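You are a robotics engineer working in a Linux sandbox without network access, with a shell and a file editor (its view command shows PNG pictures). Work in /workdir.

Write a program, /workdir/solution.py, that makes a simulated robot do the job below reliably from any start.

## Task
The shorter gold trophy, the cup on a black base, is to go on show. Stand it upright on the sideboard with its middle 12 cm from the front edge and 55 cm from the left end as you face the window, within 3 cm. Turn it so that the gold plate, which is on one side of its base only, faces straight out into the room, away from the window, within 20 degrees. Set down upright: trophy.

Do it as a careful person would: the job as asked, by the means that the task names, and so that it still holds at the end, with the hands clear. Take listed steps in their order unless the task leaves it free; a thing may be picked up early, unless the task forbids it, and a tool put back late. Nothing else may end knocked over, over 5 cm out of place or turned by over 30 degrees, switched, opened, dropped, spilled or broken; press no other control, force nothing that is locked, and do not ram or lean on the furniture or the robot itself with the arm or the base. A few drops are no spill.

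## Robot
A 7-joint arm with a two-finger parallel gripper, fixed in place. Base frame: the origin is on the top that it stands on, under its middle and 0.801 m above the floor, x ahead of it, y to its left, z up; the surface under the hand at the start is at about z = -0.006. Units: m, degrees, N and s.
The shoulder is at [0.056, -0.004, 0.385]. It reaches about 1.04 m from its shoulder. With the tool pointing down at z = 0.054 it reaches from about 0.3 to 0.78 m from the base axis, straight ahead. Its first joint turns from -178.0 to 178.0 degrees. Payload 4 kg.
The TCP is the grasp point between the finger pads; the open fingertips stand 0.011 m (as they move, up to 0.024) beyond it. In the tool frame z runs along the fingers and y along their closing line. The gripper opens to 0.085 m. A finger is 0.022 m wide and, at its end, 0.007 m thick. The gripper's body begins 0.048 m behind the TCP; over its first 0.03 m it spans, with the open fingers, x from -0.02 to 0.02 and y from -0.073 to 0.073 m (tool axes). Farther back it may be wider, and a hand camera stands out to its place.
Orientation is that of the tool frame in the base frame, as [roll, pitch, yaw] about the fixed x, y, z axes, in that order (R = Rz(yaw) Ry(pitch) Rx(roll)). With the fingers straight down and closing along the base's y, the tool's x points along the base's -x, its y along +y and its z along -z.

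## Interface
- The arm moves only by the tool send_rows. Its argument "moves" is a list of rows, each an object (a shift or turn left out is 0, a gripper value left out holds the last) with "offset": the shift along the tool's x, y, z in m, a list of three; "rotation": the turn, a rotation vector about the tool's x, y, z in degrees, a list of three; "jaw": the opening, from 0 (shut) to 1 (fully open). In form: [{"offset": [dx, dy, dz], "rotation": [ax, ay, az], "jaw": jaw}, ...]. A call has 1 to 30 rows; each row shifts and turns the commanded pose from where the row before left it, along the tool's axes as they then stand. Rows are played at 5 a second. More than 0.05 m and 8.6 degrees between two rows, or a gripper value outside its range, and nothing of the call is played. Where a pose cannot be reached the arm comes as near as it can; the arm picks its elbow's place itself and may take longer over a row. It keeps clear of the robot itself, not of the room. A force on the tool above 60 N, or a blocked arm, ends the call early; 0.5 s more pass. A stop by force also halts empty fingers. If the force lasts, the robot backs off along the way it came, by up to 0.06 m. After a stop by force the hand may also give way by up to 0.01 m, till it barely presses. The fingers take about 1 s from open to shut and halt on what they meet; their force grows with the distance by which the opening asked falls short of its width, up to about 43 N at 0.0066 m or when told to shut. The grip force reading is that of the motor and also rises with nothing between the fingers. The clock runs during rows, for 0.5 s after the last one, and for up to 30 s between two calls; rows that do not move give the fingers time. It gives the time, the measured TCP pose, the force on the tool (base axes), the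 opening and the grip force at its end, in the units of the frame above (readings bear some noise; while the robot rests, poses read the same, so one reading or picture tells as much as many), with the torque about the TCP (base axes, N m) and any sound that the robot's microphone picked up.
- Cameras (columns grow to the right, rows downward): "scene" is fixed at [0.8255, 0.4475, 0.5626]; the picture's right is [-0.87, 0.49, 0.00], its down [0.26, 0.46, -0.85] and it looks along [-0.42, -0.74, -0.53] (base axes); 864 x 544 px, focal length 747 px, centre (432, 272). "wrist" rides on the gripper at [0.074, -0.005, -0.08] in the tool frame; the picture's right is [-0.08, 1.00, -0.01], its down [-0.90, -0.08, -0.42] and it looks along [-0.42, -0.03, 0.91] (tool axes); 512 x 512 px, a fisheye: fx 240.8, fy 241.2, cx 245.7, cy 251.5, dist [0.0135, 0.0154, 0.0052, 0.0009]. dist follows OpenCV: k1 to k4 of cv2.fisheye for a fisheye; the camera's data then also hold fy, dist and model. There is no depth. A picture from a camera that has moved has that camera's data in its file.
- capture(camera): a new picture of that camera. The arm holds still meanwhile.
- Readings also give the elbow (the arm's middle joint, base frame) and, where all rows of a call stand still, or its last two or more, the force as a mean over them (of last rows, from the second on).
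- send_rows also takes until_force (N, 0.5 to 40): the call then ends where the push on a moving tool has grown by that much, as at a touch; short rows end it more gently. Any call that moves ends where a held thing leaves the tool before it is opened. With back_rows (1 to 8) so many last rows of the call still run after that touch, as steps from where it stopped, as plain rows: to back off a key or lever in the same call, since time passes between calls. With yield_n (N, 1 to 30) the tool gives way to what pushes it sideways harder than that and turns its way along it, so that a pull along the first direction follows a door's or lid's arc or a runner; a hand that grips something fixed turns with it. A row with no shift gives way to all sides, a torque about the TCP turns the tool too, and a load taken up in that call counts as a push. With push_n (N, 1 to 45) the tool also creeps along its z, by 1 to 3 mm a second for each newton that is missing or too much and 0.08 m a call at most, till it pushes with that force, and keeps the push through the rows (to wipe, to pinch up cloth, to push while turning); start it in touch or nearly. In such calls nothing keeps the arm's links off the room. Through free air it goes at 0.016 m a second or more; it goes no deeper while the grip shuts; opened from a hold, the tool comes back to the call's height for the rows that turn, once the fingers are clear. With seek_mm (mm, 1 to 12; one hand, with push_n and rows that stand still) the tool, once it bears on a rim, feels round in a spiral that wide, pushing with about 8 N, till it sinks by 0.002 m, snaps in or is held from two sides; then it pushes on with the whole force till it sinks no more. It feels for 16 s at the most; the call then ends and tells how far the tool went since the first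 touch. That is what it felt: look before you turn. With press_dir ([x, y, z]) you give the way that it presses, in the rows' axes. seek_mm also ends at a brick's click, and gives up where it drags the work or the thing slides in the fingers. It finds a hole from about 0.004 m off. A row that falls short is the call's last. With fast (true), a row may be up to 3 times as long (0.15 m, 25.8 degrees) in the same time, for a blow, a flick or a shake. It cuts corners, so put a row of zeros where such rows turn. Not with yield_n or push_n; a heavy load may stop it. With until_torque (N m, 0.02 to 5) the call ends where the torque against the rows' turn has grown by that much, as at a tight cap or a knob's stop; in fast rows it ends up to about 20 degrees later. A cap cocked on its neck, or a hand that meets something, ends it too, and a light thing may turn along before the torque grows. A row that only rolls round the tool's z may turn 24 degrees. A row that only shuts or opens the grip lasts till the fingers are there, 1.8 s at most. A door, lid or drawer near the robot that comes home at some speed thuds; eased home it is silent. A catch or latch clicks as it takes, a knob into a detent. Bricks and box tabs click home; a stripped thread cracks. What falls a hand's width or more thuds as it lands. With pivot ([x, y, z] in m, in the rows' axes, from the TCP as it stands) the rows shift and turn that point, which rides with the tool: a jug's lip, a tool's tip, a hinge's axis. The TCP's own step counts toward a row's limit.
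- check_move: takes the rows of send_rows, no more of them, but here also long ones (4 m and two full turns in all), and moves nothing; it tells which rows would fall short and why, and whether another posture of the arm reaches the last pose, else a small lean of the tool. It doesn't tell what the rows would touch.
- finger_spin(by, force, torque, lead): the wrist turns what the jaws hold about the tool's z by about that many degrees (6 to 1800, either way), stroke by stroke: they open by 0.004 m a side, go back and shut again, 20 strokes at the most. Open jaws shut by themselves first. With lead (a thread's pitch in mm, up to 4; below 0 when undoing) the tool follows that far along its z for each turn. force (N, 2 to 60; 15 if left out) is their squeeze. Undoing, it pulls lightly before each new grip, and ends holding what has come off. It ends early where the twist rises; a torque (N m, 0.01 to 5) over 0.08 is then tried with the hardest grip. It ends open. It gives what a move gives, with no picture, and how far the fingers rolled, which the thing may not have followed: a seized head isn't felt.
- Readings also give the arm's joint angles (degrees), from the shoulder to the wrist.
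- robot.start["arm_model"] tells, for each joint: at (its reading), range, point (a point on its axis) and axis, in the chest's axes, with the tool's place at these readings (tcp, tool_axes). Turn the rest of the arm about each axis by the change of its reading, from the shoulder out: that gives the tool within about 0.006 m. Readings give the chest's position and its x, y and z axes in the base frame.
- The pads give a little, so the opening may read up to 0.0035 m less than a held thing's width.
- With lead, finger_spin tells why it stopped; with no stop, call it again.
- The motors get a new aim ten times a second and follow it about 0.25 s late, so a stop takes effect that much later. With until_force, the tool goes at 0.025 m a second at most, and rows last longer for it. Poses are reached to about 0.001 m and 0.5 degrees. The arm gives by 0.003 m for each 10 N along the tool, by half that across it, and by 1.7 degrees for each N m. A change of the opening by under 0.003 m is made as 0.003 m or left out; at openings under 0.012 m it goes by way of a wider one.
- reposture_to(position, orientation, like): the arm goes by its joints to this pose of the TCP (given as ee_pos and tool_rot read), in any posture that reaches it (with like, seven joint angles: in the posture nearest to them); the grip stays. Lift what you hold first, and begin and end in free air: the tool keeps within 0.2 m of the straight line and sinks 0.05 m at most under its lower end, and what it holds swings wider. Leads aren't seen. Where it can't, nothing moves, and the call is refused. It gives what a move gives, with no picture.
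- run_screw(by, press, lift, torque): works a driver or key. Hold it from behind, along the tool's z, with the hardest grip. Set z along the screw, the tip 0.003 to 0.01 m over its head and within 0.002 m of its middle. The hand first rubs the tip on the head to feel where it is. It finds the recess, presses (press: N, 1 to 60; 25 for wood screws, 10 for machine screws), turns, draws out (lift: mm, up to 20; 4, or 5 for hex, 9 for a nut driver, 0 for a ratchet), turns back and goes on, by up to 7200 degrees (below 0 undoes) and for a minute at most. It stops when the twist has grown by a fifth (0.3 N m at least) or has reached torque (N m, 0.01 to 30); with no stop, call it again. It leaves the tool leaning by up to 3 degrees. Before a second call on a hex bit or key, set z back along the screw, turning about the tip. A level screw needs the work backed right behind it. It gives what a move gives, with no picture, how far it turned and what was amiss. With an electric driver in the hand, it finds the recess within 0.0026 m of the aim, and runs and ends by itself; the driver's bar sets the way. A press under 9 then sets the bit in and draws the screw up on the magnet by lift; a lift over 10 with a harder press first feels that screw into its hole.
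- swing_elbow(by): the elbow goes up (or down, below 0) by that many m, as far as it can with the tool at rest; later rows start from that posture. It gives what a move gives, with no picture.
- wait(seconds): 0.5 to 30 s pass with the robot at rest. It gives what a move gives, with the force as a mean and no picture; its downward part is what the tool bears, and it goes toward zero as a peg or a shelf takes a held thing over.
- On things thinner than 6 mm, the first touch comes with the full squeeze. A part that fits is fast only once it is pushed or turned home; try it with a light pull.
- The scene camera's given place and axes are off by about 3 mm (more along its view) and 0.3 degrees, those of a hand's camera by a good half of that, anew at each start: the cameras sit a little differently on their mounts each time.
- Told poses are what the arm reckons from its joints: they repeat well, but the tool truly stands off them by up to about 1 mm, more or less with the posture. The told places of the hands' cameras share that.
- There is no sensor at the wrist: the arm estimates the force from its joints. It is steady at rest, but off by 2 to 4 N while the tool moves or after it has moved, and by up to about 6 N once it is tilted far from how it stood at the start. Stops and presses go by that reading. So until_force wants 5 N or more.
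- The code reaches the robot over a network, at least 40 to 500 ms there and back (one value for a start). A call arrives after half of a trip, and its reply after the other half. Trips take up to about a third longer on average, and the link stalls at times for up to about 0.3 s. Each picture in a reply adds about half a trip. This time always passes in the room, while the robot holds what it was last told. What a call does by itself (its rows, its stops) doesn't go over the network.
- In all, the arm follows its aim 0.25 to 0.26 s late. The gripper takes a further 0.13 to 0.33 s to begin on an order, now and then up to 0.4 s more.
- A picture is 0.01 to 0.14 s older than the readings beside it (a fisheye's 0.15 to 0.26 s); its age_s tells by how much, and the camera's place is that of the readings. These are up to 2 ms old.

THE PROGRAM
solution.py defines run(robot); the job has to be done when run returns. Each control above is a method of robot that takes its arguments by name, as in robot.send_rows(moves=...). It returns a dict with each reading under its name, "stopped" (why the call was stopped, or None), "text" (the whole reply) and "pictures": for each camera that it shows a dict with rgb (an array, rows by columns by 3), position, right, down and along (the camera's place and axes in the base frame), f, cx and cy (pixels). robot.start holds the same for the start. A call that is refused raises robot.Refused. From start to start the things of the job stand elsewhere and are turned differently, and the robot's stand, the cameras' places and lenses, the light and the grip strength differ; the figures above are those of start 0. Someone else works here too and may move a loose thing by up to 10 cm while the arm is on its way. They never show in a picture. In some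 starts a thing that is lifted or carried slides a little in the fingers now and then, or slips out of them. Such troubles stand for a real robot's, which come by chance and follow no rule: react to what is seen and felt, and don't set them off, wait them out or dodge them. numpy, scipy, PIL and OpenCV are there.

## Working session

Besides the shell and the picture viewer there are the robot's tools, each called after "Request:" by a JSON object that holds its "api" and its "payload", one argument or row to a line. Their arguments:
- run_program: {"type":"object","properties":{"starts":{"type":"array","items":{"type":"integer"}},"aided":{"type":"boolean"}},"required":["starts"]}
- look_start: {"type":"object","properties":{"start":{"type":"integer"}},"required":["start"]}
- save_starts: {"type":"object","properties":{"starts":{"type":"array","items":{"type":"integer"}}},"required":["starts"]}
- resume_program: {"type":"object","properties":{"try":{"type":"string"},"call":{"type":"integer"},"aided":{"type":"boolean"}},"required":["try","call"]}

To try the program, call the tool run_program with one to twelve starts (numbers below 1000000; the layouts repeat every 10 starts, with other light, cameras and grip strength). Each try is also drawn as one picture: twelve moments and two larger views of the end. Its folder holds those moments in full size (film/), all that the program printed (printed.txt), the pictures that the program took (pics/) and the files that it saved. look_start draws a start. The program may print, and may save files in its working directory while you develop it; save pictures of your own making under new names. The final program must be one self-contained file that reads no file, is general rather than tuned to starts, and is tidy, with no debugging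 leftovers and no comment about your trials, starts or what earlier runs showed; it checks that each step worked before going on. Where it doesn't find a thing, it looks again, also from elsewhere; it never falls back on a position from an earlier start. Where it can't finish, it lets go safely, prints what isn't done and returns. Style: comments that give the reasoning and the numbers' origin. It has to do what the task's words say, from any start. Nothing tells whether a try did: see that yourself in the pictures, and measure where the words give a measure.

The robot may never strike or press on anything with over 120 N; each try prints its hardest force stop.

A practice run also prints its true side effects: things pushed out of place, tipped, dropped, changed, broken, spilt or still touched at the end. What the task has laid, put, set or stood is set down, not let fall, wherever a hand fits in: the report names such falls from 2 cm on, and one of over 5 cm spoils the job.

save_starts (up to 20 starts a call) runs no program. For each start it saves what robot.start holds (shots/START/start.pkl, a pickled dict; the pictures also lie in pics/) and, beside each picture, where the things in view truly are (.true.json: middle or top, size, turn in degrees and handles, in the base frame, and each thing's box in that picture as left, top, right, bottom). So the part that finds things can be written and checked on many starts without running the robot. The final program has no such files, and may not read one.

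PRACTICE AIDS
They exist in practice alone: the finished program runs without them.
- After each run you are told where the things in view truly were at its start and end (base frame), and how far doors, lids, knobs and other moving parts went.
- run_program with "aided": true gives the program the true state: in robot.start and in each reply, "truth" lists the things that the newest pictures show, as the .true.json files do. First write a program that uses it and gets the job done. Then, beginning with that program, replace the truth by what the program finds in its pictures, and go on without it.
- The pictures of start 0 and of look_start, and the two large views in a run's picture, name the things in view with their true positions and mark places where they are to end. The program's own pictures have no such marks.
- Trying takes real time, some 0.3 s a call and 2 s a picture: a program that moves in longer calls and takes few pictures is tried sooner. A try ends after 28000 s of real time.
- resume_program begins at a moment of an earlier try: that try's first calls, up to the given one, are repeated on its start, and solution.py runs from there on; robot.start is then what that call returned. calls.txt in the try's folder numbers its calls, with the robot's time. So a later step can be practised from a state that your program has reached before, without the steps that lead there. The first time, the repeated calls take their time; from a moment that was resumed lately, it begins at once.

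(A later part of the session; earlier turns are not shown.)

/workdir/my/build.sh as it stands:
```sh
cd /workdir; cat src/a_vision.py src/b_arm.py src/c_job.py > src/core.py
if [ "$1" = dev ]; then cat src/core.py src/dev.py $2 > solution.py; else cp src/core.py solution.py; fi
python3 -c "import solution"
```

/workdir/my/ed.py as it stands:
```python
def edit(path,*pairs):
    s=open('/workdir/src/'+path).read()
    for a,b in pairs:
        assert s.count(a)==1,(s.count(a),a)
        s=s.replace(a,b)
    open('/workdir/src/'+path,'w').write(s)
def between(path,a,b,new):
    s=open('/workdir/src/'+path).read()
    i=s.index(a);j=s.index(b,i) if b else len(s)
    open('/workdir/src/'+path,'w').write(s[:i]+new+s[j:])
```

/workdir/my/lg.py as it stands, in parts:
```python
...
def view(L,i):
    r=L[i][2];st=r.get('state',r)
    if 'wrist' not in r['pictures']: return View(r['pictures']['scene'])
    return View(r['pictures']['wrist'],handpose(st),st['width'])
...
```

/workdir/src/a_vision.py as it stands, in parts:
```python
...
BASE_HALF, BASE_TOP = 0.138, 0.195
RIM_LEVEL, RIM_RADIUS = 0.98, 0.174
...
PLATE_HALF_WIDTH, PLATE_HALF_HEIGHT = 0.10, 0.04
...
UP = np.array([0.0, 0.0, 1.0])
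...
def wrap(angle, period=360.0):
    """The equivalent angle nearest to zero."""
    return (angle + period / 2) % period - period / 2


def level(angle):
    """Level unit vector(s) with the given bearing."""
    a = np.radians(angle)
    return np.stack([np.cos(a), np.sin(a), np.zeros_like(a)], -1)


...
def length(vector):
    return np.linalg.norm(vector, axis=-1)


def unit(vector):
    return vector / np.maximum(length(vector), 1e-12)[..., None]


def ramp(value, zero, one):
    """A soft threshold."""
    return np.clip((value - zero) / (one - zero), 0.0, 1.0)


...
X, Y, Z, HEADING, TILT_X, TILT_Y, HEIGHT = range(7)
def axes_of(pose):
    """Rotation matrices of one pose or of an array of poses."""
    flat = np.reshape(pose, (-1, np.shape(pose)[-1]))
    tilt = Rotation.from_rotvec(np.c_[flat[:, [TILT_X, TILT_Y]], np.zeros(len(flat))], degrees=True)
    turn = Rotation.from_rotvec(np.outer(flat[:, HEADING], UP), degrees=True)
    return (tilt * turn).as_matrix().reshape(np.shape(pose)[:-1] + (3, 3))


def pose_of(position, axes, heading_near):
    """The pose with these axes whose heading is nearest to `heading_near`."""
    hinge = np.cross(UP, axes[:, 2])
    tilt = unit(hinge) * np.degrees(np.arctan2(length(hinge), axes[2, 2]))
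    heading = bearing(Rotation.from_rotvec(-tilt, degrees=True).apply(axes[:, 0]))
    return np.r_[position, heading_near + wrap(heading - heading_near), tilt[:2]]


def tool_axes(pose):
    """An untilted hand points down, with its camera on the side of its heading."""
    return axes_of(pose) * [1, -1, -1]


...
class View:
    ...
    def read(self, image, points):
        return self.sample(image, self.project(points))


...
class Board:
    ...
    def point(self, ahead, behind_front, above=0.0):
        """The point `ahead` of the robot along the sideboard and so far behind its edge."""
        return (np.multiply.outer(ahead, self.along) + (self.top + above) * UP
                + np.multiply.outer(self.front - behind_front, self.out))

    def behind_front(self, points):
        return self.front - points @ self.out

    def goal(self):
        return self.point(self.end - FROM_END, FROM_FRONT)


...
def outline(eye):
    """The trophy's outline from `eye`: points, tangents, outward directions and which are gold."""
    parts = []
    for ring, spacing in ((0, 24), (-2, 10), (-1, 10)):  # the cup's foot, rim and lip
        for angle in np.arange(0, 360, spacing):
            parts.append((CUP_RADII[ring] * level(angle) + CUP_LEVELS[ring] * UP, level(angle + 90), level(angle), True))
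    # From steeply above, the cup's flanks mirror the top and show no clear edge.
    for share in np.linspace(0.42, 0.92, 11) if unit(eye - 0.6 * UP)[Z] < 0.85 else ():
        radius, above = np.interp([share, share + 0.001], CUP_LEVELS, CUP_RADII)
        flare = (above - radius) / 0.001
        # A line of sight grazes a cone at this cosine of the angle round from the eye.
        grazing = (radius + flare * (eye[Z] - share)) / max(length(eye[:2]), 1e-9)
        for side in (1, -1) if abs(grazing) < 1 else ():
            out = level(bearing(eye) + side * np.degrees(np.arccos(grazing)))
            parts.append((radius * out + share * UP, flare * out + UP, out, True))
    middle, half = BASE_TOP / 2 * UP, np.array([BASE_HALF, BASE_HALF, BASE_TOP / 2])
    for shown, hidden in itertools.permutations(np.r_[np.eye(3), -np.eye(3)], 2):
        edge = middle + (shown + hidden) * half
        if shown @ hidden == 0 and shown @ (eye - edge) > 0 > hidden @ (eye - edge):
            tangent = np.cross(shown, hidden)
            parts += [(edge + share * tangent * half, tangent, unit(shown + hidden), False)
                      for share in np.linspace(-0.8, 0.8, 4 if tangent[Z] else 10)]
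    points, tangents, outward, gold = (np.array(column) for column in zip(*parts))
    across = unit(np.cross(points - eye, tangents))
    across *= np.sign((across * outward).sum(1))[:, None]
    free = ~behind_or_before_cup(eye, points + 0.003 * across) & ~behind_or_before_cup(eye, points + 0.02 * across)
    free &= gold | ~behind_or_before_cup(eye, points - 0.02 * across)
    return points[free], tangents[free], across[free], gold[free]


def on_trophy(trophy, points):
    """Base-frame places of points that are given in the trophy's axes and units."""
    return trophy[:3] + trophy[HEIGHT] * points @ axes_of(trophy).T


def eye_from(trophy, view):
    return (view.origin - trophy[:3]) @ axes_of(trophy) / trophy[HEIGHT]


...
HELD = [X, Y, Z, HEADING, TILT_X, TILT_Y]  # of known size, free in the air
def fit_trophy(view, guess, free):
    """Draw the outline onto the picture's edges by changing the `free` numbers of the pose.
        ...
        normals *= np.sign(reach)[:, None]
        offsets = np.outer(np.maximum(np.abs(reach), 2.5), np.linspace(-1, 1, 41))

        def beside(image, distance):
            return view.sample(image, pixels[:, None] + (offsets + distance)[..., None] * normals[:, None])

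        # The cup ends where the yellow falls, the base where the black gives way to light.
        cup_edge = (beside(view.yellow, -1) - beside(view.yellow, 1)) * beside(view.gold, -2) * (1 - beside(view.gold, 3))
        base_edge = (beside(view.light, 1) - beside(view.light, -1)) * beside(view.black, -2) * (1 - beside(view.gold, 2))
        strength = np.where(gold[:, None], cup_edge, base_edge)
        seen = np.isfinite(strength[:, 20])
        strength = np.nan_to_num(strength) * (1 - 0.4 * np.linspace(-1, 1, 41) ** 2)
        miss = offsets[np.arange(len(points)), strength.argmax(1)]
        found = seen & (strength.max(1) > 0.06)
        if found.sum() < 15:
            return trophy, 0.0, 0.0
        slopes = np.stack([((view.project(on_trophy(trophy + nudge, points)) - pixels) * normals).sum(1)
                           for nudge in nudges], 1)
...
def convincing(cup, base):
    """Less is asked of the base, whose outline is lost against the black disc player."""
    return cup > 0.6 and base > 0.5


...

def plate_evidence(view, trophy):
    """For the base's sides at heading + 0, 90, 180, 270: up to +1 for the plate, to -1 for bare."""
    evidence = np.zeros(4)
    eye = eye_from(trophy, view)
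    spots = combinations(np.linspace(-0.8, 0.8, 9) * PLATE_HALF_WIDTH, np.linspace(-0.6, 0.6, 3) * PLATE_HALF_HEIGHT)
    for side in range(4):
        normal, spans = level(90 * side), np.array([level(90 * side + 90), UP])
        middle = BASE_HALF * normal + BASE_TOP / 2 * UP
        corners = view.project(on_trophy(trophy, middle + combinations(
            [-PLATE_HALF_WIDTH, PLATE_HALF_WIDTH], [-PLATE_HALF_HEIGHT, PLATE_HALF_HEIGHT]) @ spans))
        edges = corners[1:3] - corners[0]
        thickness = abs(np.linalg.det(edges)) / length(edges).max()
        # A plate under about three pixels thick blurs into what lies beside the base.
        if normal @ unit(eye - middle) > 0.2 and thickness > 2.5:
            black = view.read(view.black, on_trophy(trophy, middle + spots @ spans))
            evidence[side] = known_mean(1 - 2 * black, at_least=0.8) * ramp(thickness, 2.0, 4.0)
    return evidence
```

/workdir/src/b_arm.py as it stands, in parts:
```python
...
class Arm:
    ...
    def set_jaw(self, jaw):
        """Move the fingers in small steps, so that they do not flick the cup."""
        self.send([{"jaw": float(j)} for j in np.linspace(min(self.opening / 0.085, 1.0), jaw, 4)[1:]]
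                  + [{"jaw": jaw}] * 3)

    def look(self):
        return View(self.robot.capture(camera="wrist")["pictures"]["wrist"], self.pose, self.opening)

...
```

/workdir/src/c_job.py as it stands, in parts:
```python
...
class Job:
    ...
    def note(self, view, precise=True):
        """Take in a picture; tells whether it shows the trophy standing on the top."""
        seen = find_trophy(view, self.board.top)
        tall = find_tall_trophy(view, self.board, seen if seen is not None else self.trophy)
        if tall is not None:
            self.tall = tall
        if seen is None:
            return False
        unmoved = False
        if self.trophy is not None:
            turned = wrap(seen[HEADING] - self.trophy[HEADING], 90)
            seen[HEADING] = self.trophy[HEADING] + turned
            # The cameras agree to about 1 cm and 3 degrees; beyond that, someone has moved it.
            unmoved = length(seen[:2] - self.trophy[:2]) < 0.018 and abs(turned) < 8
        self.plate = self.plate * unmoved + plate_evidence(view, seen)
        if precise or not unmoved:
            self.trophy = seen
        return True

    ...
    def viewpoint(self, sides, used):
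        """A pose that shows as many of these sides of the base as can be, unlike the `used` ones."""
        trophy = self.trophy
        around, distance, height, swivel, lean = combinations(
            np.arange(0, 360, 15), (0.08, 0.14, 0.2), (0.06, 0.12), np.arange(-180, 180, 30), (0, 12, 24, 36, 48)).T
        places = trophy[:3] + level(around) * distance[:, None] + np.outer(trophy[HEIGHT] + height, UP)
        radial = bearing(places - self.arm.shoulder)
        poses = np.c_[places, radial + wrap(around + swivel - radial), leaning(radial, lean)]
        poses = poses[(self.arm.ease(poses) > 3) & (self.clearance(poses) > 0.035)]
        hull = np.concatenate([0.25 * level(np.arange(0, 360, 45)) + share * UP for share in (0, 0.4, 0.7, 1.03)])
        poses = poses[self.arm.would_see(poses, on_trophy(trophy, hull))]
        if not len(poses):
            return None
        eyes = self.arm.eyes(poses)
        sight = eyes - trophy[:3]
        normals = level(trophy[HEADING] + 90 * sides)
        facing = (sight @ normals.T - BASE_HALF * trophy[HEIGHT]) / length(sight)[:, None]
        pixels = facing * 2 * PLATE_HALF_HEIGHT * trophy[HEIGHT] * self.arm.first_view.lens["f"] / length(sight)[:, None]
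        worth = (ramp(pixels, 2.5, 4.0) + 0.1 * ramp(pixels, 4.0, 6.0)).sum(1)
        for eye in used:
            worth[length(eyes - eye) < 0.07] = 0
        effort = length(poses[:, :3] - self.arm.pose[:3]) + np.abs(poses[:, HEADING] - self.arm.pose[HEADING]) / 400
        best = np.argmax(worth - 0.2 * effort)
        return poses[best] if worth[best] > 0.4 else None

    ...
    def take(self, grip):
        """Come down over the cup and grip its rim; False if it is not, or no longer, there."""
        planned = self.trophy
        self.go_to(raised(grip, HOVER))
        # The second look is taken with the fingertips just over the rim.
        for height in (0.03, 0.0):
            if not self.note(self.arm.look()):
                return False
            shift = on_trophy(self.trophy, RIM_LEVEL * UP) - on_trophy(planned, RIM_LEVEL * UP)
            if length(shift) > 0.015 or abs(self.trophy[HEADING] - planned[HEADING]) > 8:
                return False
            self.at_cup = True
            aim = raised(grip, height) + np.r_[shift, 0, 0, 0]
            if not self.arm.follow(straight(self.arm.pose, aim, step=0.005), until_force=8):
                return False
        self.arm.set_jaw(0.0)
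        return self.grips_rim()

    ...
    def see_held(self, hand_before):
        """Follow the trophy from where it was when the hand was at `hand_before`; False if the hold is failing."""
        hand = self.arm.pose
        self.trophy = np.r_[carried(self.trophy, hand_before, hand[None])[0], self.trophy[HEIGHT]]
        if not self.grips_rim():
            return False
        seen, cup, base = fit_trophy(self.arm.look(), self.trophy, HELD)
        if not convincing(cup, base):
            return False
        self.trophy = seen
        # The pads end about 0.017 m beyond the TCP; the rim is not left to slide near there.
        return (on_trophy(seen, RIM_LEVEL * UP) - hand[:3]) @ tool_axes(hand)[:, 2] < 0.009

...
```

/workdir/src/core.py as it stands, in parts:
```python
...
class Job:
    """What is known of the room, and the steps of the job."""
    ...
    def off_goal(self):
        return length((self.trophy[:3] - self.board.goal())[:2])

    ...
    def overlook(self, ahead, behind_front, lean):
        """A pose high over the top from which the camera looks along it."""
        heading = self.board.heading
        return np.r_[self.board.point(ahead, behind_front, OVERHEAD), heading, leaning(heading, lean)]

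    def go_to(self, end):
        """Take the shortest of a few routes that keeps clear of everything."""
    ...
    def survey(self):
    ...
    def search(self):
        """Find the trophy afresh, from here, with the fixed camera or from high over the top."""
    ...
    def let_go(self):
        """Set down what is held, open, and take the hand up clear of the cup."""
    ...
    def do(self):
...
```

View /workdir/my/w.png

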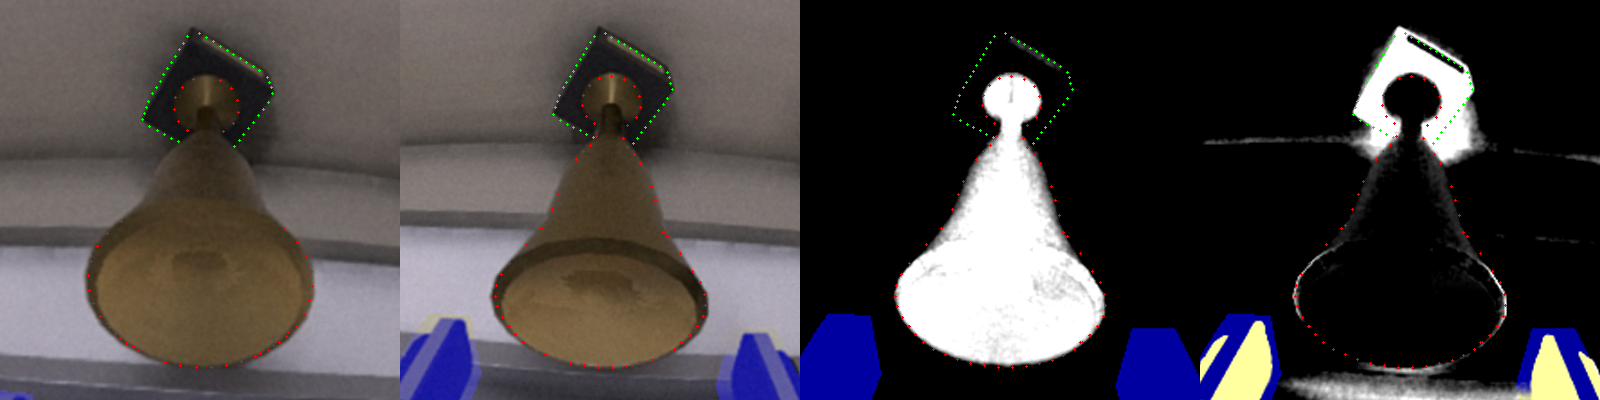

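```bash
cd /workdir/my; python3 - <<'E'
from ed import *
edit('a_vision.py',
("""        base_edge = (beside(view.light, 1) - beside(view.light, -1)) * beside(view.black, -2) * (1 - beside(view.gold, 2))
""","""        base_edge = (np.log((beside(view.light, 1) + 0.1) / (beside(view.light, -1) + 0.1))
                     * beside(view.black, -2) * (1 - beside(view.gold, 2)))
"""),
("return cup > 0.6 and base > 0.5","return cup > 0.55 and base > 0.35"),
("is lost against the black disc player","is lost in shadow and against the black disc player"),
("[Z] < 0.85 else","[Z] < 0.8 else"),
)
between('a_vision.py','def plate_evidence',None,'''def plate_evidence(view, trophy):
    """For the base's sides at heading + 0, 90, 180, 270: up to +1 for the plate, to -1 for bare."""
    evidence = np.zeros(4)
    eye = eye_from(trophy, view)
    for side in range(4):
        normal = level(90 * side)
        middle = BASE_HALF * normal + BASE_TOP / 2 * UP
        line = middle + np.outer(np.linspace(-0.8, 0.8, 11) * PLATE_HALF_WIDTH, level(90 * side + 90))
        # Three lines along the plate, between two along the black margins under and over it.
        lines = on_trophy(trophy, line + np.outer([-1.7, -0.6, 0, 0.6, 1.7], PLATE_HALF_HEIGHT * UP)[:, None])
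        light = view.read(view.light, lines).mean(1)
        if np.isfinite(light).all():
            # The plate is at least twice as light as its margin; a bare side is even.
            contrast = light[1:4].mean() / (min(light[0], light[4]) + 0.01)
            evidence[side] = (2 * ramp(contrast, 1.2, 1.8) - 1) * legibility(view.origin, view.lens["f"], trophy, side)
    return evidence


def legibility(eyes, focal, trophy, side):
    """How well, from 0 to 1, a plate on this side would show: not edge on, and some pixels high."""
    normal = level(trophy[HEADING] + 90 * side)
    sight = eyes - trophy[:3] - trophy[HEIGHT] * (BASE_HALF * normal + BASE_TOP / 2 * UP)
    facing = unit(sight) @ normal
    pixels = facing * 2 * PLATE_HALF_HEIGHT * trophy[HEIGHT] * focal / length(sight)
    return ramp(facing, 0.28, 0.42) * ramp(pixels, 2.3, 4.0)
''')
between('c_job.py','        sight = eyes - trophy[:3]','        for eye in used','''        # Reckoned for a coarser lens, so that a good pose has some sharpness to spare.
        worth = sum(legibility(eyes, 0.85 * self.arm.first_view.lens["f"], trophy, side) for side in sides)
''')
edit('c_job.py',("1 cm and 3 degrees","1 cm and 7 degrees"),("abs(turned) < 8","abs(turned) < 12"),("planned[HEADING]) > 8","planned[HEADING]) > 12"))
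E
sh build.sh dev
```

```text
(no output)
```

Request:
{"api": "run_program", "payload": {
  "starts": [1,2,4,5,6,7,9,18],
  "aided": true
}}

```text
start 1: the program ran to its end; ended at 69 s after 28 calls; force stops 0; side effects: none; picture: runs/007_start1/film.png
truly, at the start (base frame, m): trophy middle [0.528, 0.463, 0.096], turned 146.0 degrees; trophy middle [0.654, 0.37, 0.162], turned -136.0 degrees
truly, at the end (base frame, m): trophy middle [0.39, 0.519, 0.096], turned -136.0 degrees; disc player power button middle [0.53, 0.633, 0.028], slid to -0.0 (shut 0.0, open 0.003); disc player play button middle [0.555, 0.657, 0.028], slid to -0.0 (shut 0.0, open 0.003); disc player eject button middle [0.617, 0.717, 0.028], slid to -0.0 (shut 0.0, open 0.003)
truly, parts that move: disc player power button slides from 0 (shut) to 3 (open) mm: -0 at the start, -0 to -0 on the way, -0 at the end; disc player play button slides from 0 (shut) to 3 (open) mm: -0 at the start, -0 to -0 on the way, -0 at the end; disc player eject button slides from 0 (shut) to 3 (open) mm: -0 at the start, -0 to -0 on the way, -0 at the end; louvred window shutter slides from 0 (shut) to 560 (open) mm: 0 at the start, 0 to 0 on the way, 0 at the end; disc tray slides from 0 (shut) to 148 (open) mm: 0 at the start, 0 to 0 on the way, 0 at the end

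start 2: the program ran to its end; ended at 84 s after 34 calls; force stops 0; side effects: none; picture: runs/007_start2/film.png
truly, at the start (base frame, m): trophy middle [0.521, 0.234, 0.091], turned -53.0 degrees
truly, at the end (base frame, m): trophy middle [0.488, 0.45, 0.091], turned -139.0 degrees; sideboard top top [0.104, -0.02, -0.007], turned -139.0 degrees; disc player power button middle [0.639, 0.553, 0.023], slid to -0.0 (shut 0.0, open 0.003); disc player play button middle [0.665, 0.576, 0.023], slid to -0.0 (shut 0.0, open 0.003); disc player eject button middle [0.731, 0.632, 0.023], slid to -0.0 (shut 0.0, open 0.003)
truly, parts that move: disc player power button slides from 0 (shut) to 3 (open) mm: -0 at the start, -0 to -0 on the way, -0 at the end; disc player play button slides from 0 (shut) to 3 (open) mm: -0 at the start, -0 to -0 on the way, -0 at the end; louvred window shutter slides from 0 (shut) to 560 (open) mm: 0 at the start, 0 to 0 on the way, 0 at the end; disc player eject button slides from 0 (shut) to 3 (open) mm: -0 at the start, -0 to -0 on the way, -0 at the end

start 4: the program ran to its end; ended at 107 s after 50 calls; force stops 0; side effects: none; picture: runs/007_start4/film.png
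truly, at the start (base frame, m): trophy middle [0.444, 0.641, 0.101], turned 159.0 degrees
truly, at the end (base frame, m): trophy middle [0.395, 0.508, 0.101], turned -132.0 degrees; disc player power button middle [0.528, 0.632, 0.027], slid to -0.0 (shut 0.0, open 0.003); disc player play button middle [0.551, 0.658, 0.027], slid to -0.0 (shut 0.0, open 0.003)
truly, parts that move: disc player play button slides from 0 (shut) to 3 (open) mm: -0 at the start, -0 to -0 on the way, -0 at the end; disc player eject button slides from 0 (shut) to 3 (open) mm: -0 at the start, -0 to -0 on the way, -0 at the end; louvred window shutter slides from 0 (shut) to 560 (open) mm: 0 at the start, 0 to 0 on the way, 0 at the end; disc tray slides from 0 (shut) to 148 (open) mm: 0 at the start, 0 to 0 on the way, 0 at the end; disc player power button slides from 0 (shut) to 3 (open) mm: -0 at the start, -0 to -0 on the way, -0 at the end

start 5: the program ran to its end; ended at 73 s after 30 calls; force stops 0; side effects: none; picture: runs/007_start5/film.png
truly, at the start (base frame, m): trophy middle [0.462, 0.648, 0.1], turned -43.0 degrees
truly, at the end (base frame, m): trophy middle [0.452, 0.558, 0.1], turned -134.0 degrees; sideboard top top [0.102, 0.061, -0.003], turned -135.0 degrees; disc player power button middle [0.587, 0.676, 0.027], slid to -0.0 (shut 0.0, open 0.003); disc player play button middle [0.611, 0.701, 0.027], slid to -0.0 (shut 0.0, open 0.003)
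truly, parts that move: disc player power button slides from 0 (shut) to 3 (open) mm: -0 at the start, -0 to -0 on the way, -0 at the end; disc player play button slides from 0 (shut) to 3 (open) mm: -0 at the start, -0 to -0 on the way, -0 at the end; disc player eject button slides from 0 (shut) to 3 (open) mm: -0 at the start, -0 to -0 on the way, -0 at the end; disc tray slides from 0 (shut) to 148 (open) mm: 0 at the start, 0 to 0 on the way, 0 at the end

start 6: the program ran to its end; ended at 62 s after 28 calls; force stops 0; side effects: none; picture: runs/007_start6/film.png
truly, at the start (base frame, m): trophy middle [0.542, 0.342, 0.083], turned -94.0 degrees; sideboard top top [0.09, -0.064, -0.01], turned -135.0 degrees
truly, at the end (base frame, m): trophy middle [0.448, 0.436, 0.083], turned -135.0 degrees; disc player power button middle [0.581, 0.546, 0.02], slid to -0.0 (shut 0.0, open 0.003); disc player play button middle [0.606, 0.571, 0.02], slid to -0.0 (shut 0.0, open 0.003)
truly, parts that move: disc player power button slides from 0 (shut) to 3 (open) mm: -0 at the start, -0 to -0 on the way, -0 at the end; disc player play button slides from 0 (shut) to 3 (open) mm: -0 at the start, -0 to -0 on the way, -0 at the end; louvred window shutter slides from 0 (shut) to 560 (open) mm: 0 at the start, 0 to 0 on the way, 0 at the end

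start 7: the program ran to its end; ended at 92 s after 37 calls; force stops 0; side effects: none; picture: runs/007_start7/film.png
truly, at the start (base frame, m): trophy middle [0.528, 0.187, 0.086], turned -46.0 degrees; sideboard top top [0.071, -0.019, -0.009], turned -173.0 degrees
truly, at the end (base frame, m): trophy middle [0.654, 0.15, 0.086], turned -173.0 degrees; sideboard top top [0.071, -0.019, -0.009], turned -173.0 degrees; disc player power button middle [0.834, 0.156, 0.021], slid to -0.0 (shut 0.0, open 0.003); disc player play button middle [0.869, 0.16, 0.021], slid to -0.0 (shut 0.0, open 0.003)
truly, parts that move: louvred window shutter slides from 0 (shut) to 560 (open) mm: 0 at the start, 0 to 0 on the way, 0 at the end; disc player power button slides from 0 (shut) to 3 (open) mm: -0 at the start, -0 to -0 on the way, -0 at the end; disc player play button slides from 0 (shut) to 3 (open) mm: -0 at the start, -0 to -0 on the way, -0 at the end; disc player eject button slides from 0 (shut) to 3 (open) mm: -0 at the start, -0 to -0 on the way, -0 at the end

start 9: the program ran to its end; ended at 100 s after 43 calls; force stops 0; side effects: none; picture: runs/007_start9/film.png
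truly, at the start (base frame, m): trophy middle [0.522, 0.331, 0.087], turned -168.0 degrees; sideboard top top [0.092, -0.011, -0.007], turned -131.0 degrees; trophy middle [0.687, 0.378, 0.15], turned -131.0 degrees; disc player power button middle [0.543, 0.63, 0.023], slid to -0.0 (shut 0.0, open 0.003)
truly, at the end (base frame, m): trophy middle [0.415, 0.506, 0.087], turned -132.0 degrees; sideboard top top [0.092, -0.011, -0.007], turned -131.0 degrees; disc player power button middle [0.543, 0.63, 0.023], slid to -0.0 (shut 0.0, open 0.003); disc player play button middle [0.566, 0.656, 0.023], slid to -0.0 (shut 0.0, open 0.003); disc player eject button middle [0.623, 0.721, 0.023], slid to -0.0 (shut 0.0, open 0.003)
truly, parts that move: disc player power button slides from 0 (shut) to 3 (open) mm: -0 at the start, -0 to -0 on the way, -0 at the end; louvred window shutter slides from 0 (shut) to 560 (open) mm: 0 at the start, 0 to 0 on the way, 0 at the end; disc player play button slides from 0 (shut) to 3 (open) mm: -0 at the start, -0 to -0 on the way, -0 at the end; disc player eject button slides from 0 (shut) to 3 (open) mm: -0 at the start, -0 to -0 on the way, -0 at the end

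start 18: the program ran to its end; ended at 78 s after 35 calls; force stops 0; side effects: trophy small tipped; trophy small was dropped, not set down; picture: runs/007_start18/film.png
truly, at the start (base frame, m): trophy middle [0.513, 0.215, 0.096], turned -165.0 degrees; trophy middle [0.655, 0.34, 0.161], turned -136.0 degrees
truly, at the end (base frame, m): trophy middle [0.425, 0.226, 0.028], turned 147.0 degrees
truly, parts that move: disc player power button slides from 0 (shut) to 3 (open) mm: -0 at the start, -0 to -0 on the way, -0 at the end; disc player play button slides from 0 (shut) to 3 (open) mm: -0 at the start, -0 to -0 on the way, -0 at the end; disc player eject button slides from 0 (shut) to 3 (open) mm: -0 at the start, -0 to -0 on the way, -0 at the end; louvred window shutter slides from 0 (shut) to 560 (open) mm: 0 at the start, 0 to 0 on the way, 0 at the end
```

```bash
cd /workdir; grep -v '^ *$' runs/007_start18/printed.txt | sed -n '/plan_grip/,$p' | head -24| cut -c1-330; for s in 4 9; do echo == $s; grep -E "plan_grip|see_held|Done|Not done|stopped" runs/007_start$s/printed.txt| cut -c1-200; done
```

```text
   > plan_grip (array([  0.5154,   0.2115,   0.178 , 135.1531, -14.1043, -14.1799]), np.float64(30.686139206664848)) gap 0.033
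10 send_rows 21 28.1 [0.5155, 0.2118, 0.2383] [ 19  38 -28  95  44  58  67] F [1.8, -1.5, 0.2] 0.0852 0.1   ([0.513, 0.215, 0.096], -165.0, 0, [-0.003, 0.194])
11 reposture_to 0 30.1 [0.5157, 0.2121, 0.2382] [31 35 -9 96 32 52 76] F [-0.4, -1.9, -2.0] 0.0852 0.0   ([0.513, 0.215, 0.096], -165.0, 0, [-0.003, 0.194])
   > travel bends [96. 50. 81.]
12 cap wrist ([0.513, 0.215, 0.096], -165.0, 0, [-0.003, 0.194])
   > note True [ 0.515   0.2141 -0.0046 10.7809  0.      0.      0.1949] plate [ 0.    1.39 -1.    0.  ] tall [ 0.6564  0.3394 -0.0046]
13 send_rows 10 34.2 [0.516, 0.2119, 0.2098] [31 38 -8 97 34 48 74] F [-0.2, -0.1, -0.7] 0.0852 0.1   ([0.513, 0.215, 0.096], -165.0, 0, [-0.003, 0.194])
14 cap wrist ([0.513, 0.215, 0.096], -165.0, 0, [-0.003, 0.194])
   > note True [ 0.5153  0.2141 -0.0046 15.8336  0.      0.      0.1952] plate [ 0.    1.39 -1.    0.  ] tall [ 0.6585  0.3415 -0.0046]
15 send_rows 10 38.3 [0.5174, 0.2128, 0.1801] [32 40 -7 98 36 45 71] F [-0.1, -0.9, 1.1] 0.0852 0.1   ([0.513, 0.215, 0.096], -165.0, 0, [-0.003, 0.194])
16 send_rows 6 41.0 [0.5173, 0.2128, 0.1806] [32 40 -7 98 36 45 71] F [-0.4, -0.9, 1.1] 0.0672 45.9   ([0.514, 0.216, 0.096], -165.0, 1, [-0.003, 0.194])
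17 send_rows 7 43.3 [0.5182, 0.2123, 0.1954] [32 39 -8 98 35 47 72] F [0.0, -0.8, -3.6] 0.0672 46.0   ([0.514, 0.215, 0.111], -165.0, 1, [0.012, 0.209])
18 cap wrist ([0.514, 0.215, 0.11], -165.0, 1, [0.012, 0.209])
   > see_held True [ 0.514   0.2161  0.0113 16.3263  0.88    1.4785  0.1952] rim [-0.0023  0.0011 -0.0068]
19 send_rows 22 47.4 [0.4781, 0.2934, 0.194] [43 41 -8 94 36 52 64] F [-0.4, -2.5, -0.4] 0.0424 0.9 stopped in row 13: the held thing left the tool; the commanded pose is now the measured on  ([0.425, 0.226, 0.028], 147.0, 88, [-0.009, 0.066])
   > see_held False [ 0.479   0.2943  0.0098 18.3065 -0.0526 -0.1295  0.1952] rim [-0.0023  0.0011 -0.0068]
20 send_rows 6 50.7 [0.4779, 0.2937, 0.1936] [43 41 -8 94 36 52 63] F [-0.3, -2.5, -0.8] 0.0848 0.1   ([0.425, 0.226, 0.028], 147.0, 88, [-0.009, 0.066])
21 send_rows 8 53.2 [0.4778, 0.2939, 0.24] [ 42  37 -10  92  34  57  67] F [-1.4, 0.0, -1.2] 0.0848 0.1   ([0.425, 0.226, 0.028], 147.0, 88, [-0.009, 0.066])
22 cap wrist ([0.425, 0.226, 0.028], 147.0, 88, [-0.009, 0.066])
   > note False [ 0.479   0.2943 -0.0046 18.3065  0.      0.      0.1952] plate [ 0.    1.39 -1.    0.  ] tall [ 0.6564  0.3394 -0.0046]
23 cap scene ([0.425, 0.226, 0.028], 147.0, 88, [-0.009, 0.066])
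   > note False [ 0.479   0.2943 -0.0046 18.3065  0.      0.      0.1952] plate [ 0.    1.39 -1.    0.  ] tall [ 0.6522  0.3395 -0.0046]
24 send_rows 20 60.1 [0.3616, 0.4168, 0.4053] [ 56  13  -2  98   8  46 -18] F [-0.6, -1.4, -1.5] 0.0848 0.0   ([0.425, 0.226, 0.028], 147.0, 88, [-0.009, 0.066])
   > travel bends [ 98.  46. -17.]
== 4
   > plan_grip (array([  0.4429,   0.6425,   0.1918,  29.2846,   7.3372, -13.083 ]), np.float64(68.42525155793368)) gap 0.100
   > see_held True [ 0.4438  0.6378  0.0084 68.7057  0.2686  0.466   0.2101] rim [ 0.0007  0.0019 -0.006 ]
   > see_held True [ 0.4105  0.5518  0.0091 99.8932 -0.0976 -0.045   0.2101] rim [ 0.0004  0.0012 -0.0047]
   > see_held False [  0.3935   0.5081   0.009  137.2199  -0.0632   0.0005   0.2101] rim [ 0.0004  0.0012 -0.0047]
26 send_rows 20 55.7 [0.3925, 0.5095, 0.2103] [ 39  46 -22  81   7  44  40] F [0.7, 0.9, -0.3] 0.0716 44.2 stopped in row 5: the force on the tool changed by as much as was asked; the commanded pos  (
27 send_rows 20 57.4 [0.3924, 0.5094, 0.2103] [ 39  46 -22  81   7  44  40] F [0.6, 0.6, -1.2] 0.0716 44.2 stopped in row 4: the force on the tool changed by as much as was asked; the commanded pos  (
28 send_rows 20 59.0 [0.3924, 0.5093, 0.2103] [ 39  46 -22  81   7  44  40] F [0.8, 0.9, -0.5] 0.0716 44.3 stopped in row 5: the force on the tool changed by as much as was asked; the commanded pos  (
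   > plan_grip (array([  0.3832,   0.5235,   0.1928, -61.6857,  -0.    ,  -0.    ]), np.float64(-6.251819482783731)) gap 0.101
   > see_held True [  0.3817   0.5274   0.006  144.5523   0.3593  -1.1223   0.2099] rim [ 0.0003  0.0013 -0.0039]
   > see_held True [  0.3945   0.5083   0.0089 137.2159   0.2342  -0.0433   0.2099] rim [ 0.0003  0.0012 -0.0038]
45 send_rows 19 95.3 [0.3948, 0.5086, 0.1965] [  64   52   18   65  -17   66 -115] F [0.5, -0.4, -0.5] 0.0716 44.7 stopped in row 13: the force on the tool changed by as much as was asked; the command
Done: the trophy stands 12.3 cm from the front edge and 55.1 cm from the left end, its plate 0 degrees from straight out.
== 9
   > plan_grip (array([  0.5274,   0.3303,   0.1692, -84.7501,  -0.    ,  -0.    ]), np.float64(33.17498308885604)) gap 0.040
   > see_held True [  0.5208   0.3275  -0.0024 102.4794  -0.6564   0.2213   0.1874] rim [0.0008 0.0003 0.0019]
   > see_held False [  0.4725   0.4104  -0.0055 114.6645  -4.445   -2.9231   0.1874] rim [0.0103 0.0004 0.018 ]
21 send_rows 11 50.5 [0.4595, 0.4341, 0.1955] [  51   48    8   72   -7   59 -115] F [0.7, 0.8, 0.4] 0.0645 54.4 stopped in row 5: the force on the tool changed by as much as was asked; the commanded 
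   > plan_grip (array([  0.4736,   0.405 ,   0.169 , -75.5955,  -0.    ,  -0.    ]), np.float64(22.30050378796463)) gap 0.079
   > see_held True [  0.4731   0.4037   0.0068 116.1067  -0.4505  -0.099    0.1873] rim [ 0.0008  0.0003 -0.0062]
   > see_held True [  0.4207   0.4986   0.0082 134.7357   0.0762  -0.1738   0.1873] rim [ 0.0005  0.0005 -0.0061]
   > see_held True [  0.4158   0.5044   0.0078 138.7625  -0.307    0.0351   0.1873] rim [ 0.0003  0.0007 -0.0061]
37 send_rows 20 84.2 [0.416, 0.5059, 0.1701] [  56   54    4   64   -4   62 -105] F [-0.4, 0.3, -0.1] 0.064 55.6 stopped in row 14: the force on the tool changed by as much as was asked; the commanded
Done: the trophy stands 11.9 cm from the front edge and 54.8 cm from the left end, its plate 0 degrees from straight out.
```

View /workdir/runs/007_start18/film.png

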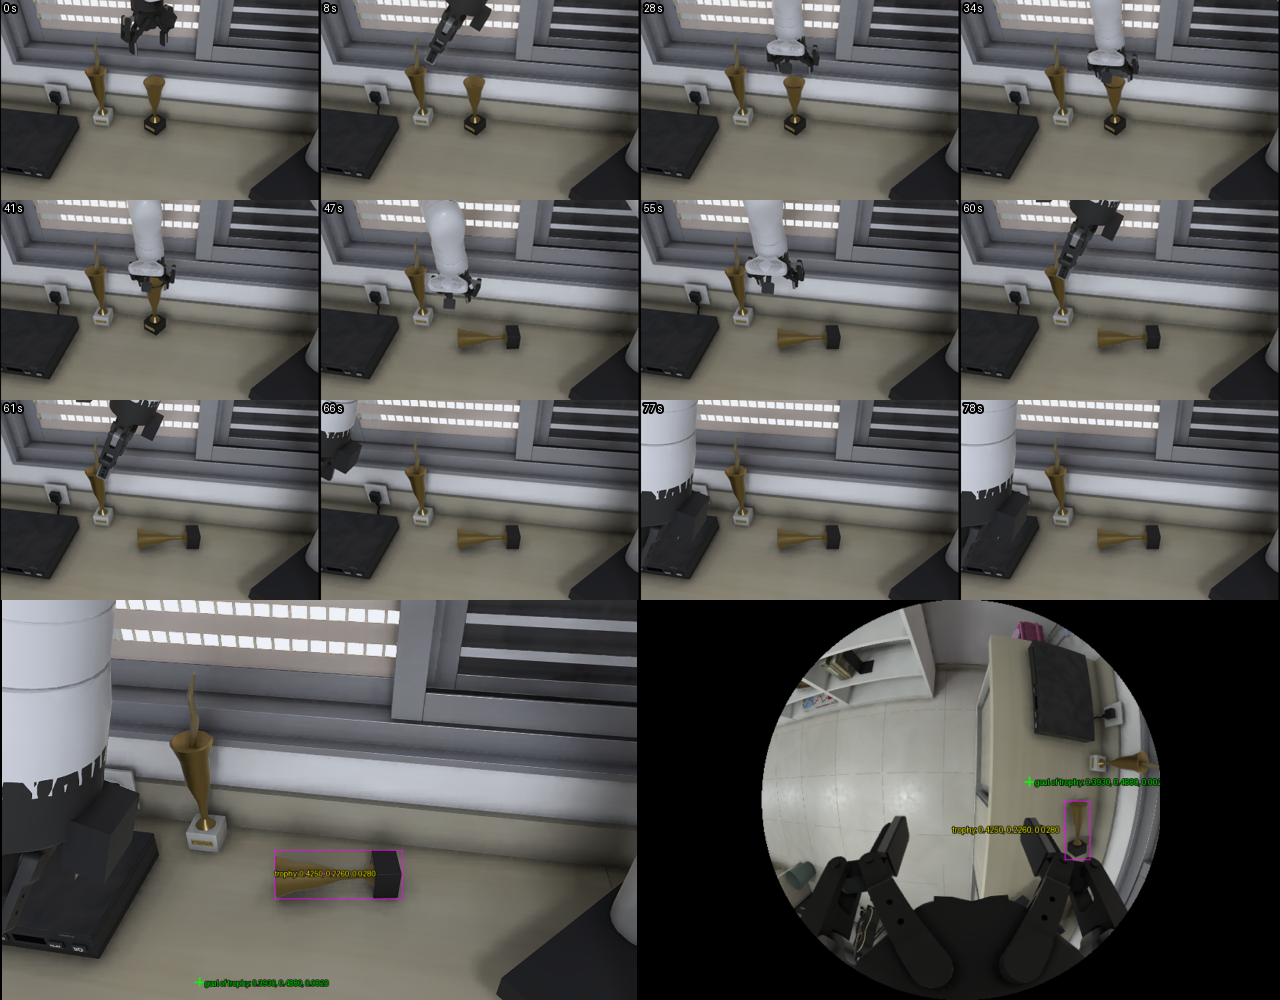

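```bash
cd /workdir/my; python3 - <<'E'
from ed import *
edit('c_job.py',
("        self.arm.set_jaw(0.0)\n","        self.arm.set_jaw((2 * RIM_RADIUS * self.trophy[HEIGHT] - 0.0035) / 0.085)\n"),
("""        seen, cup, base = fit_trophy(self.arm.look(), self.trophy, HELD)
""","""        # It may have slid down, or swung about the line between the pads.
        view, rim, fits = self.arm.look(), on_trophy(self.trophy, RIM_LEVEL * UP), []
        for slide, swing in itertools.product((0, 0.012), (0, 4, -4, 8, -8, 13, -13)):
            axes = Rotation.from_rotvec(swing * tool_axes(hand)[:, 1], degrees=True).as_matrix() @ axes_of(self.trophy)
            guess = pose_of(rim - slide * UP - RIM_LEVEL * self.trophy[HEIGHT] * axes[:, 2], axes, self.trophy[HEADING])
            fits.append(fit_trophy(view, np.r_[guess, self.trophy[HEIGHT]], HELD))
        seen, cup, base = max(fits, key=lambda fit: fit[1] + fit[2])
"""))
E
sh build.sh dev
```

```text
(no output)
```

Request:
{"api": "run_program", "payload": {
  "starts": [18,4,9],
  "aided": true
}}

```text
start 18: the program ran to its end; ended at 77 s after 30 calls; force stops 0; side effects: none; picture: runs/008_start18/film.png
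truly, at the start (base frame, m): trophy middle [0.513, 0.215, 0.096], turned -165.0 degrees; trophy middle [0.655, 0.34, 0.161], turned -136.0 degrees
truly, at the end (base frame, m): trophy middle [0.389, 0.485, 0.096], turned -137.0 degrees; disc player power button middle [0.53, 0.602, 0.027], slid to -0.0 (shut 0.0, open 0.003); disc player play button middle [0.555, 0.627, 0.027], slid to -0.0 (shut 0.0, open 0.003); disc player eject button middle [0.618, 0.687, 0.027], slid to -0.0 (shut 0.0, open 0.003)
truly, parts that move: disc player power button slides from 0 (shut) to 3 (open) mm: -0 at the start, -0 to -0 on the way, -0 at the end; disc player play button slides from 0 (shut) to 3 (open) mm: -0 at the start, -0 to -0 on the way, -0 at the end; disc player eject button slides from 0 (shut) to 3 (open) mm: -0 at the start, -0 to -0 on the way, -0 at the end; louvred window shutter slides from 0 (shut) to 560 (open) mm: 0 at the start, 0 to 0 on the way, 0 at the end; disc tray slides from 0 (shut) to 148 (open) mm: 0 at the start, 0 to 0 on the way, 0 at the end

start 4: the program ran to its end; ended at 68 s after 31 calls; force stops 0; side effects: none; picture: runs/008_start4/film.png
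truly, at the start (base frame, m): trophy middle [0.444, 0.641, 0.101], turned 159.0 degrees
truly, at the end (base frame, m): trophy middle [0.394, 0.509, 0.101], turned -133.0 degrees; disc player power button middle [0.528, 0.632, 0.027], slid to -0.0 (shut 0.0, open 0.003); disc player play button middle [0.551, 0.658, 0.027], slid to -0.0 (shut 0.0, open 0.003); disc player eject button middle [0.61, 0.722, 0.027], slid to -0.0 (shut 0.0, open 0.003)
truly, parts that move: disc player play button slides from 0 (shut) to 3 (open) mm: -0 at the start, -0 to -0 on the way, -0 at the end; disc player eject button slides from 0 (shut) to 3 (open) mm: -0 at the start, -0 to -0 on the way, -0 at the end; louvred window shutter slides from 0 (shut) to 560 (open) mm: 0 at the start, 0 to 0 on the way, 0 at the end; disc tray slides from 0 (shut) to 148 (open) mm: 0 at the start, 0 to 0 on the way, 0 at the end; disc player power button slides from 0 (shut) to 3 (open) mm: -0 at the start, -0 to -0 on the way, -0 at the end

start 9: the program ran to its end; ended at 75 s after 29 calls; force stops 0; side effects: none; picture: runs/008_start9/film.png
truly, at the start (base frame, m): trophy middle [0.522, 0.331, 0.087], turned -168.0 degrees; sideboard top top [0.092, -0.011, -0.007], turned -131.0 degrees; trophy middle [0.687, 0.378, 0.15], turned -131.0 degrees; disc player power button middle [0.543, 0.63, 0.023], slid to -0.0 (shut 0.0, open 0.003)
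truly, at the end (base frame, m): trophy middle [0.415, 0.508, 0.087], turned -131.0 degrees; sideboard top top [0.092, -0.011, -0.007], turned -131.0 degrees; disc player power button middle [0.543, 0.63, 0.023], slid to -0.0 (shut 0.0, open 0.003); disc player play button middle [0.566, 0.656, 0.023], slid to -0.0 (shut 0.0, open 0.003); disc player eject button middle [0.623, 0.721, 0.023], slid to -0.0 (shut 0.0, open 0.003)
truly, parts that move: disc player power button slides from 0 (shut) to 3 (open) mm: -0 at the start, -0 to -0 on the way, -0 at the end; louvred window shutter slides from 0 (shut) to 560 (open) mm: 0 at the start, 0 to 0 on the way, 0 at the end; disc player play button slides from 0 (shut) to 3 (open) mm: -0 at the start, -0 to -0 on the way, -0 at the end; disc player eject button slides from 0 (shut) to 3 (open) mm: -0 at the start, -0 to -0 on the way, -0 at the end
```

```bash
cd /workdir; for s in 18 4 9; do echo == $s; grep -B2 -E "see_held" runs/008_start$s/printed.txt| grep -v -E "cap|^--" | sed -E 's/\[[ 0-9-]+\] F/F/; s/; the commanded[^(]*//' | cut -c1-200; done
```

```text
== 18
17 send_rows 7 43.7 [0.5167, 0.2135, 0.1951] F [-0.3, -0.7, -2.4] 0.0672 18.0   ([0.514, 0.215, 0.1], -165.0, 1, [0.001, 0.198])
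   > see_held True [ 0.5132  0.2161  0.0015 16.2475  0.6195  1.4407  0.1948] rim [0.0005 0.0013 0.0028]
19 send_rows 22 50.4 [0.4617, 0.3268, 0.2057] F [0.5, -1.9, -0.6] 0.0672 17.9   ([0.461, 0.328, 0.11], -161.0, 1, [0.012, 0.209])
   > see_held True [ 0.462   0.3279  0.0114 19.6196  0.176   0.2117  0.1948] rim [0.0008 0.001  0.0033]
21 send_rows 22 57.0 [0.4103, 0.4408, 0.2048] F [-0.4, -2.7, -2.8] 0.0672 18.3   ([0.407, 0.438, 0.103], -144.0, 3, [0.002, 0.203])
   > see_held True [ 0.4067  0.4346  0.0042 37.3547 -2.3658  0.6894  0.1948] rim [0.0054 0.0009 0.0085]
23 send_rows 12 61.6 [0.3911, 0.4846, 0.2116] F [-0.6, -0.9, -0.6] 0.0672 18.2   ([0.389, 0.486, 0.109], -137.0, 1, [0.011, 0.208])
   > see_held True [ 0.3904  0.4865  0.0108 44.5814 -0.0357  0.0161  0.1948] rim [0.0048 0.0012 0.0088]
== 4
20 send_rows 7 43.7 [0.4442, 0.6392, 0.208] F [0.6, -0.6, -4.4] 0.072 16.8   ([0.444, 0.64, 0.115], 159.0, 0, [0.011, 0.22])
   > see_held True [ 0.4431  0.6382  0.0085 68.9367  0.291   0.414   0.2102] rim [ 0.001   0.0019 -0.0064]
22 send_rows 20 49.4 [0.4092, 0.5538, 0.2087] F [0.6, 0.5, -3.5] 0.072 17.6   ([0.41, 0.555, 0.116], -170.0, 0, [0.011, 0.221])
   > see_held True [ 0.4102  0.5524  0.0092 99.9479 -0.0298  0.0908  0.2102] rim [ 0.0013  0.0018 -0.0064]
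24 send_rows 18 54.6 [0.3932, 0.5089, 0.2092] F [-0.5, 1.6, -4.4] 0.072 17.3   ([0.394, 0.509, 0.116], -133.0, 0, [0.011, 0.221])
   > see_held True [  0.3962   0.5075   0.0091 137.7622  -0.2218  -0.3543   0.2102] rim [ 0.0008  0.0016 -0.0059]
== 9
17 send_rows 7 42.5 [0.5215, 0.3316, 0.1838] F [-1.1, -0.8, -0.9] 0.064 16.3   ([0.522, 0.331, 0.101], -168.0, 0, [0.008, 0.195])
   > see_held True [  0.5213   0.3291   0.0067 102.2103  -0.5131  -0.0931   0.1875] rim [ 0.0008  0.0006 -0.0066]
19 send_rows 21 48.7 [0.4604, 0.433, 0.1849] F [-0.3, 0.3, 0.0] 0.064 16.6   ([0.46, 0.433, 0.103], -155.0, 1, [0.009, 0.196])
   > see_held True [  0.46     0.4322   0.0079 114.5371   0.026   -0.0046   0.1875] rim [ 0.0006  0.0007 -0.0067]
21 send_rows 17 54.1 [0.4159, 0.5064, 0.1842] F [0.4, -0.1, 0.4] 0.064 16.3   ([0.416, 0.507, 0.102], -131.0, 0, [0.008, 0.196])
   > see_held True [  0.4168   0.5054   0.0076 138.8109  -0.0175  -0.223    0.1875] rim [ 0.0008  0.0005 -0.0071]
```

```bash
cd /workdir; cat > src/stress.py <<'E'

EPISODES = 6
def _run(robot):
    rng = np.random.default_rng(int(abs(robot.start['ee_pos'][0]) * 1e4) + SEED)
    job = Job(robot); job.survey(); job.survey = lambda: None
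    b = job.board; real_goal = b.goal; real_turns = job.turns_needed
    for e in range(EPISODES):
        if e % 2 == 0:
            while True:
                g = b.point(b.end - rng.uniform(.42, .88), rng.uniform(.05, .40))
                if length(g - job.tall) > .13 and length(job.low_things - g).min() > .06: break
            off = rng.choice([0, 90, 180, 270]) + rng.uniform(-45, 45)
            b.goal = lambda: g; job.turns_needed = lambda: wrap(real_turns() + off)
            job.on_show = lambda: job.off_goal() < .03
        else:
            b.goal = real_goal; job.turns_needed = real_turns; del job.on_show
            job.go_to(job.overlook(.62, .28, 35)); job.trophy = None; job.plate[:] = 0
        print('EPISODE', e, b.end - b.goal() @ b.along, b.behind_front(b.goal()))
        try:
            job.do(); print('EPISODE ok')
        except CannotFinish as t:
            print('EPISODE failed', t); job.let_go()
            if 'no gold' in str(t) or 'stopped' in str(t): return
SEED = 0
E
sh my/build.sh dev src/stress.py; cat > my/sum.py <<'E'
import sys,glob,re
for f in sorted(glob.glob(f'/workdir/runs/{sys.argv[1]}_start*/printed.txt'),key=lambda s:int(re.search(r'start(\d+)',s)[1])):
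    o=[];last=None;tr=None;held=False
    for l in open(f):
        m=re.search(r'\(\[([-\d.]+), ([-\d.]+), ([-\d.]+)\], ([-\d.]+), (\d+)',l)
        if m:
            t=[float(x) for x in m.groups()]
            g=re.search(r'\] (0\.\d+) ([\d.]+) ',l);h=held
            if g: held=float(g[1])<.08
            if tr and not h and not held and abs(t[0]-tr[0])+abs(t[1]-tr[1])>.01: o.append('MOVED@%s(%.0f,%.0f,%.0f)'%(l.split()[0],1000*(t[0]-tr[0]),1000*(t[1]-tr[1]),t[3]-tr[3]))
            if t[4]>6 and (not tr or tr[4]<=6): o.append('TILT%d@%s'%(t[4],l.split()[0]))
            tr=t
        if l.startswith('EPISODE ok'): o.append('ok|')
        elif l.startswith(('EPISODE failed','Not done','Traceback','Done')): o.append(l.strip()[:150])
        elif 'plan_grip' in l: o.append('G');last=None
        elif 'see_held' in l:
            r=[float(x) for x in l.split('rim [')[1].strip(' ]\n').split()]
            if 'False' in l[:22]: o.append('held-false(%.0f,%.0f)'%(r[0]*1e3,r[2]*1e3))
            elif r[2]-(last if last is not None else float(sys.argv[2]) if len(sys.argv)>2 else -.006)>.003: o.append('slide(%.0f,%.0f)'%(r[0]*1e3,r[2]*1e3))
            else: o.append('.')
            last=r[2]
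        elif 'left the tool' in l: o.append('LEFT@'+l.split()[0])
        elif 'blocked' in l or 'leant' in l or 'out of reach' in l: o.append('BLOCK/REACH@'+l.split()[0])
    print(re.search(r'start(\d+)',f)[1],' '.join(o).replace('. .','..').replace('. .','..'))
E
```

```text
(no output)
```

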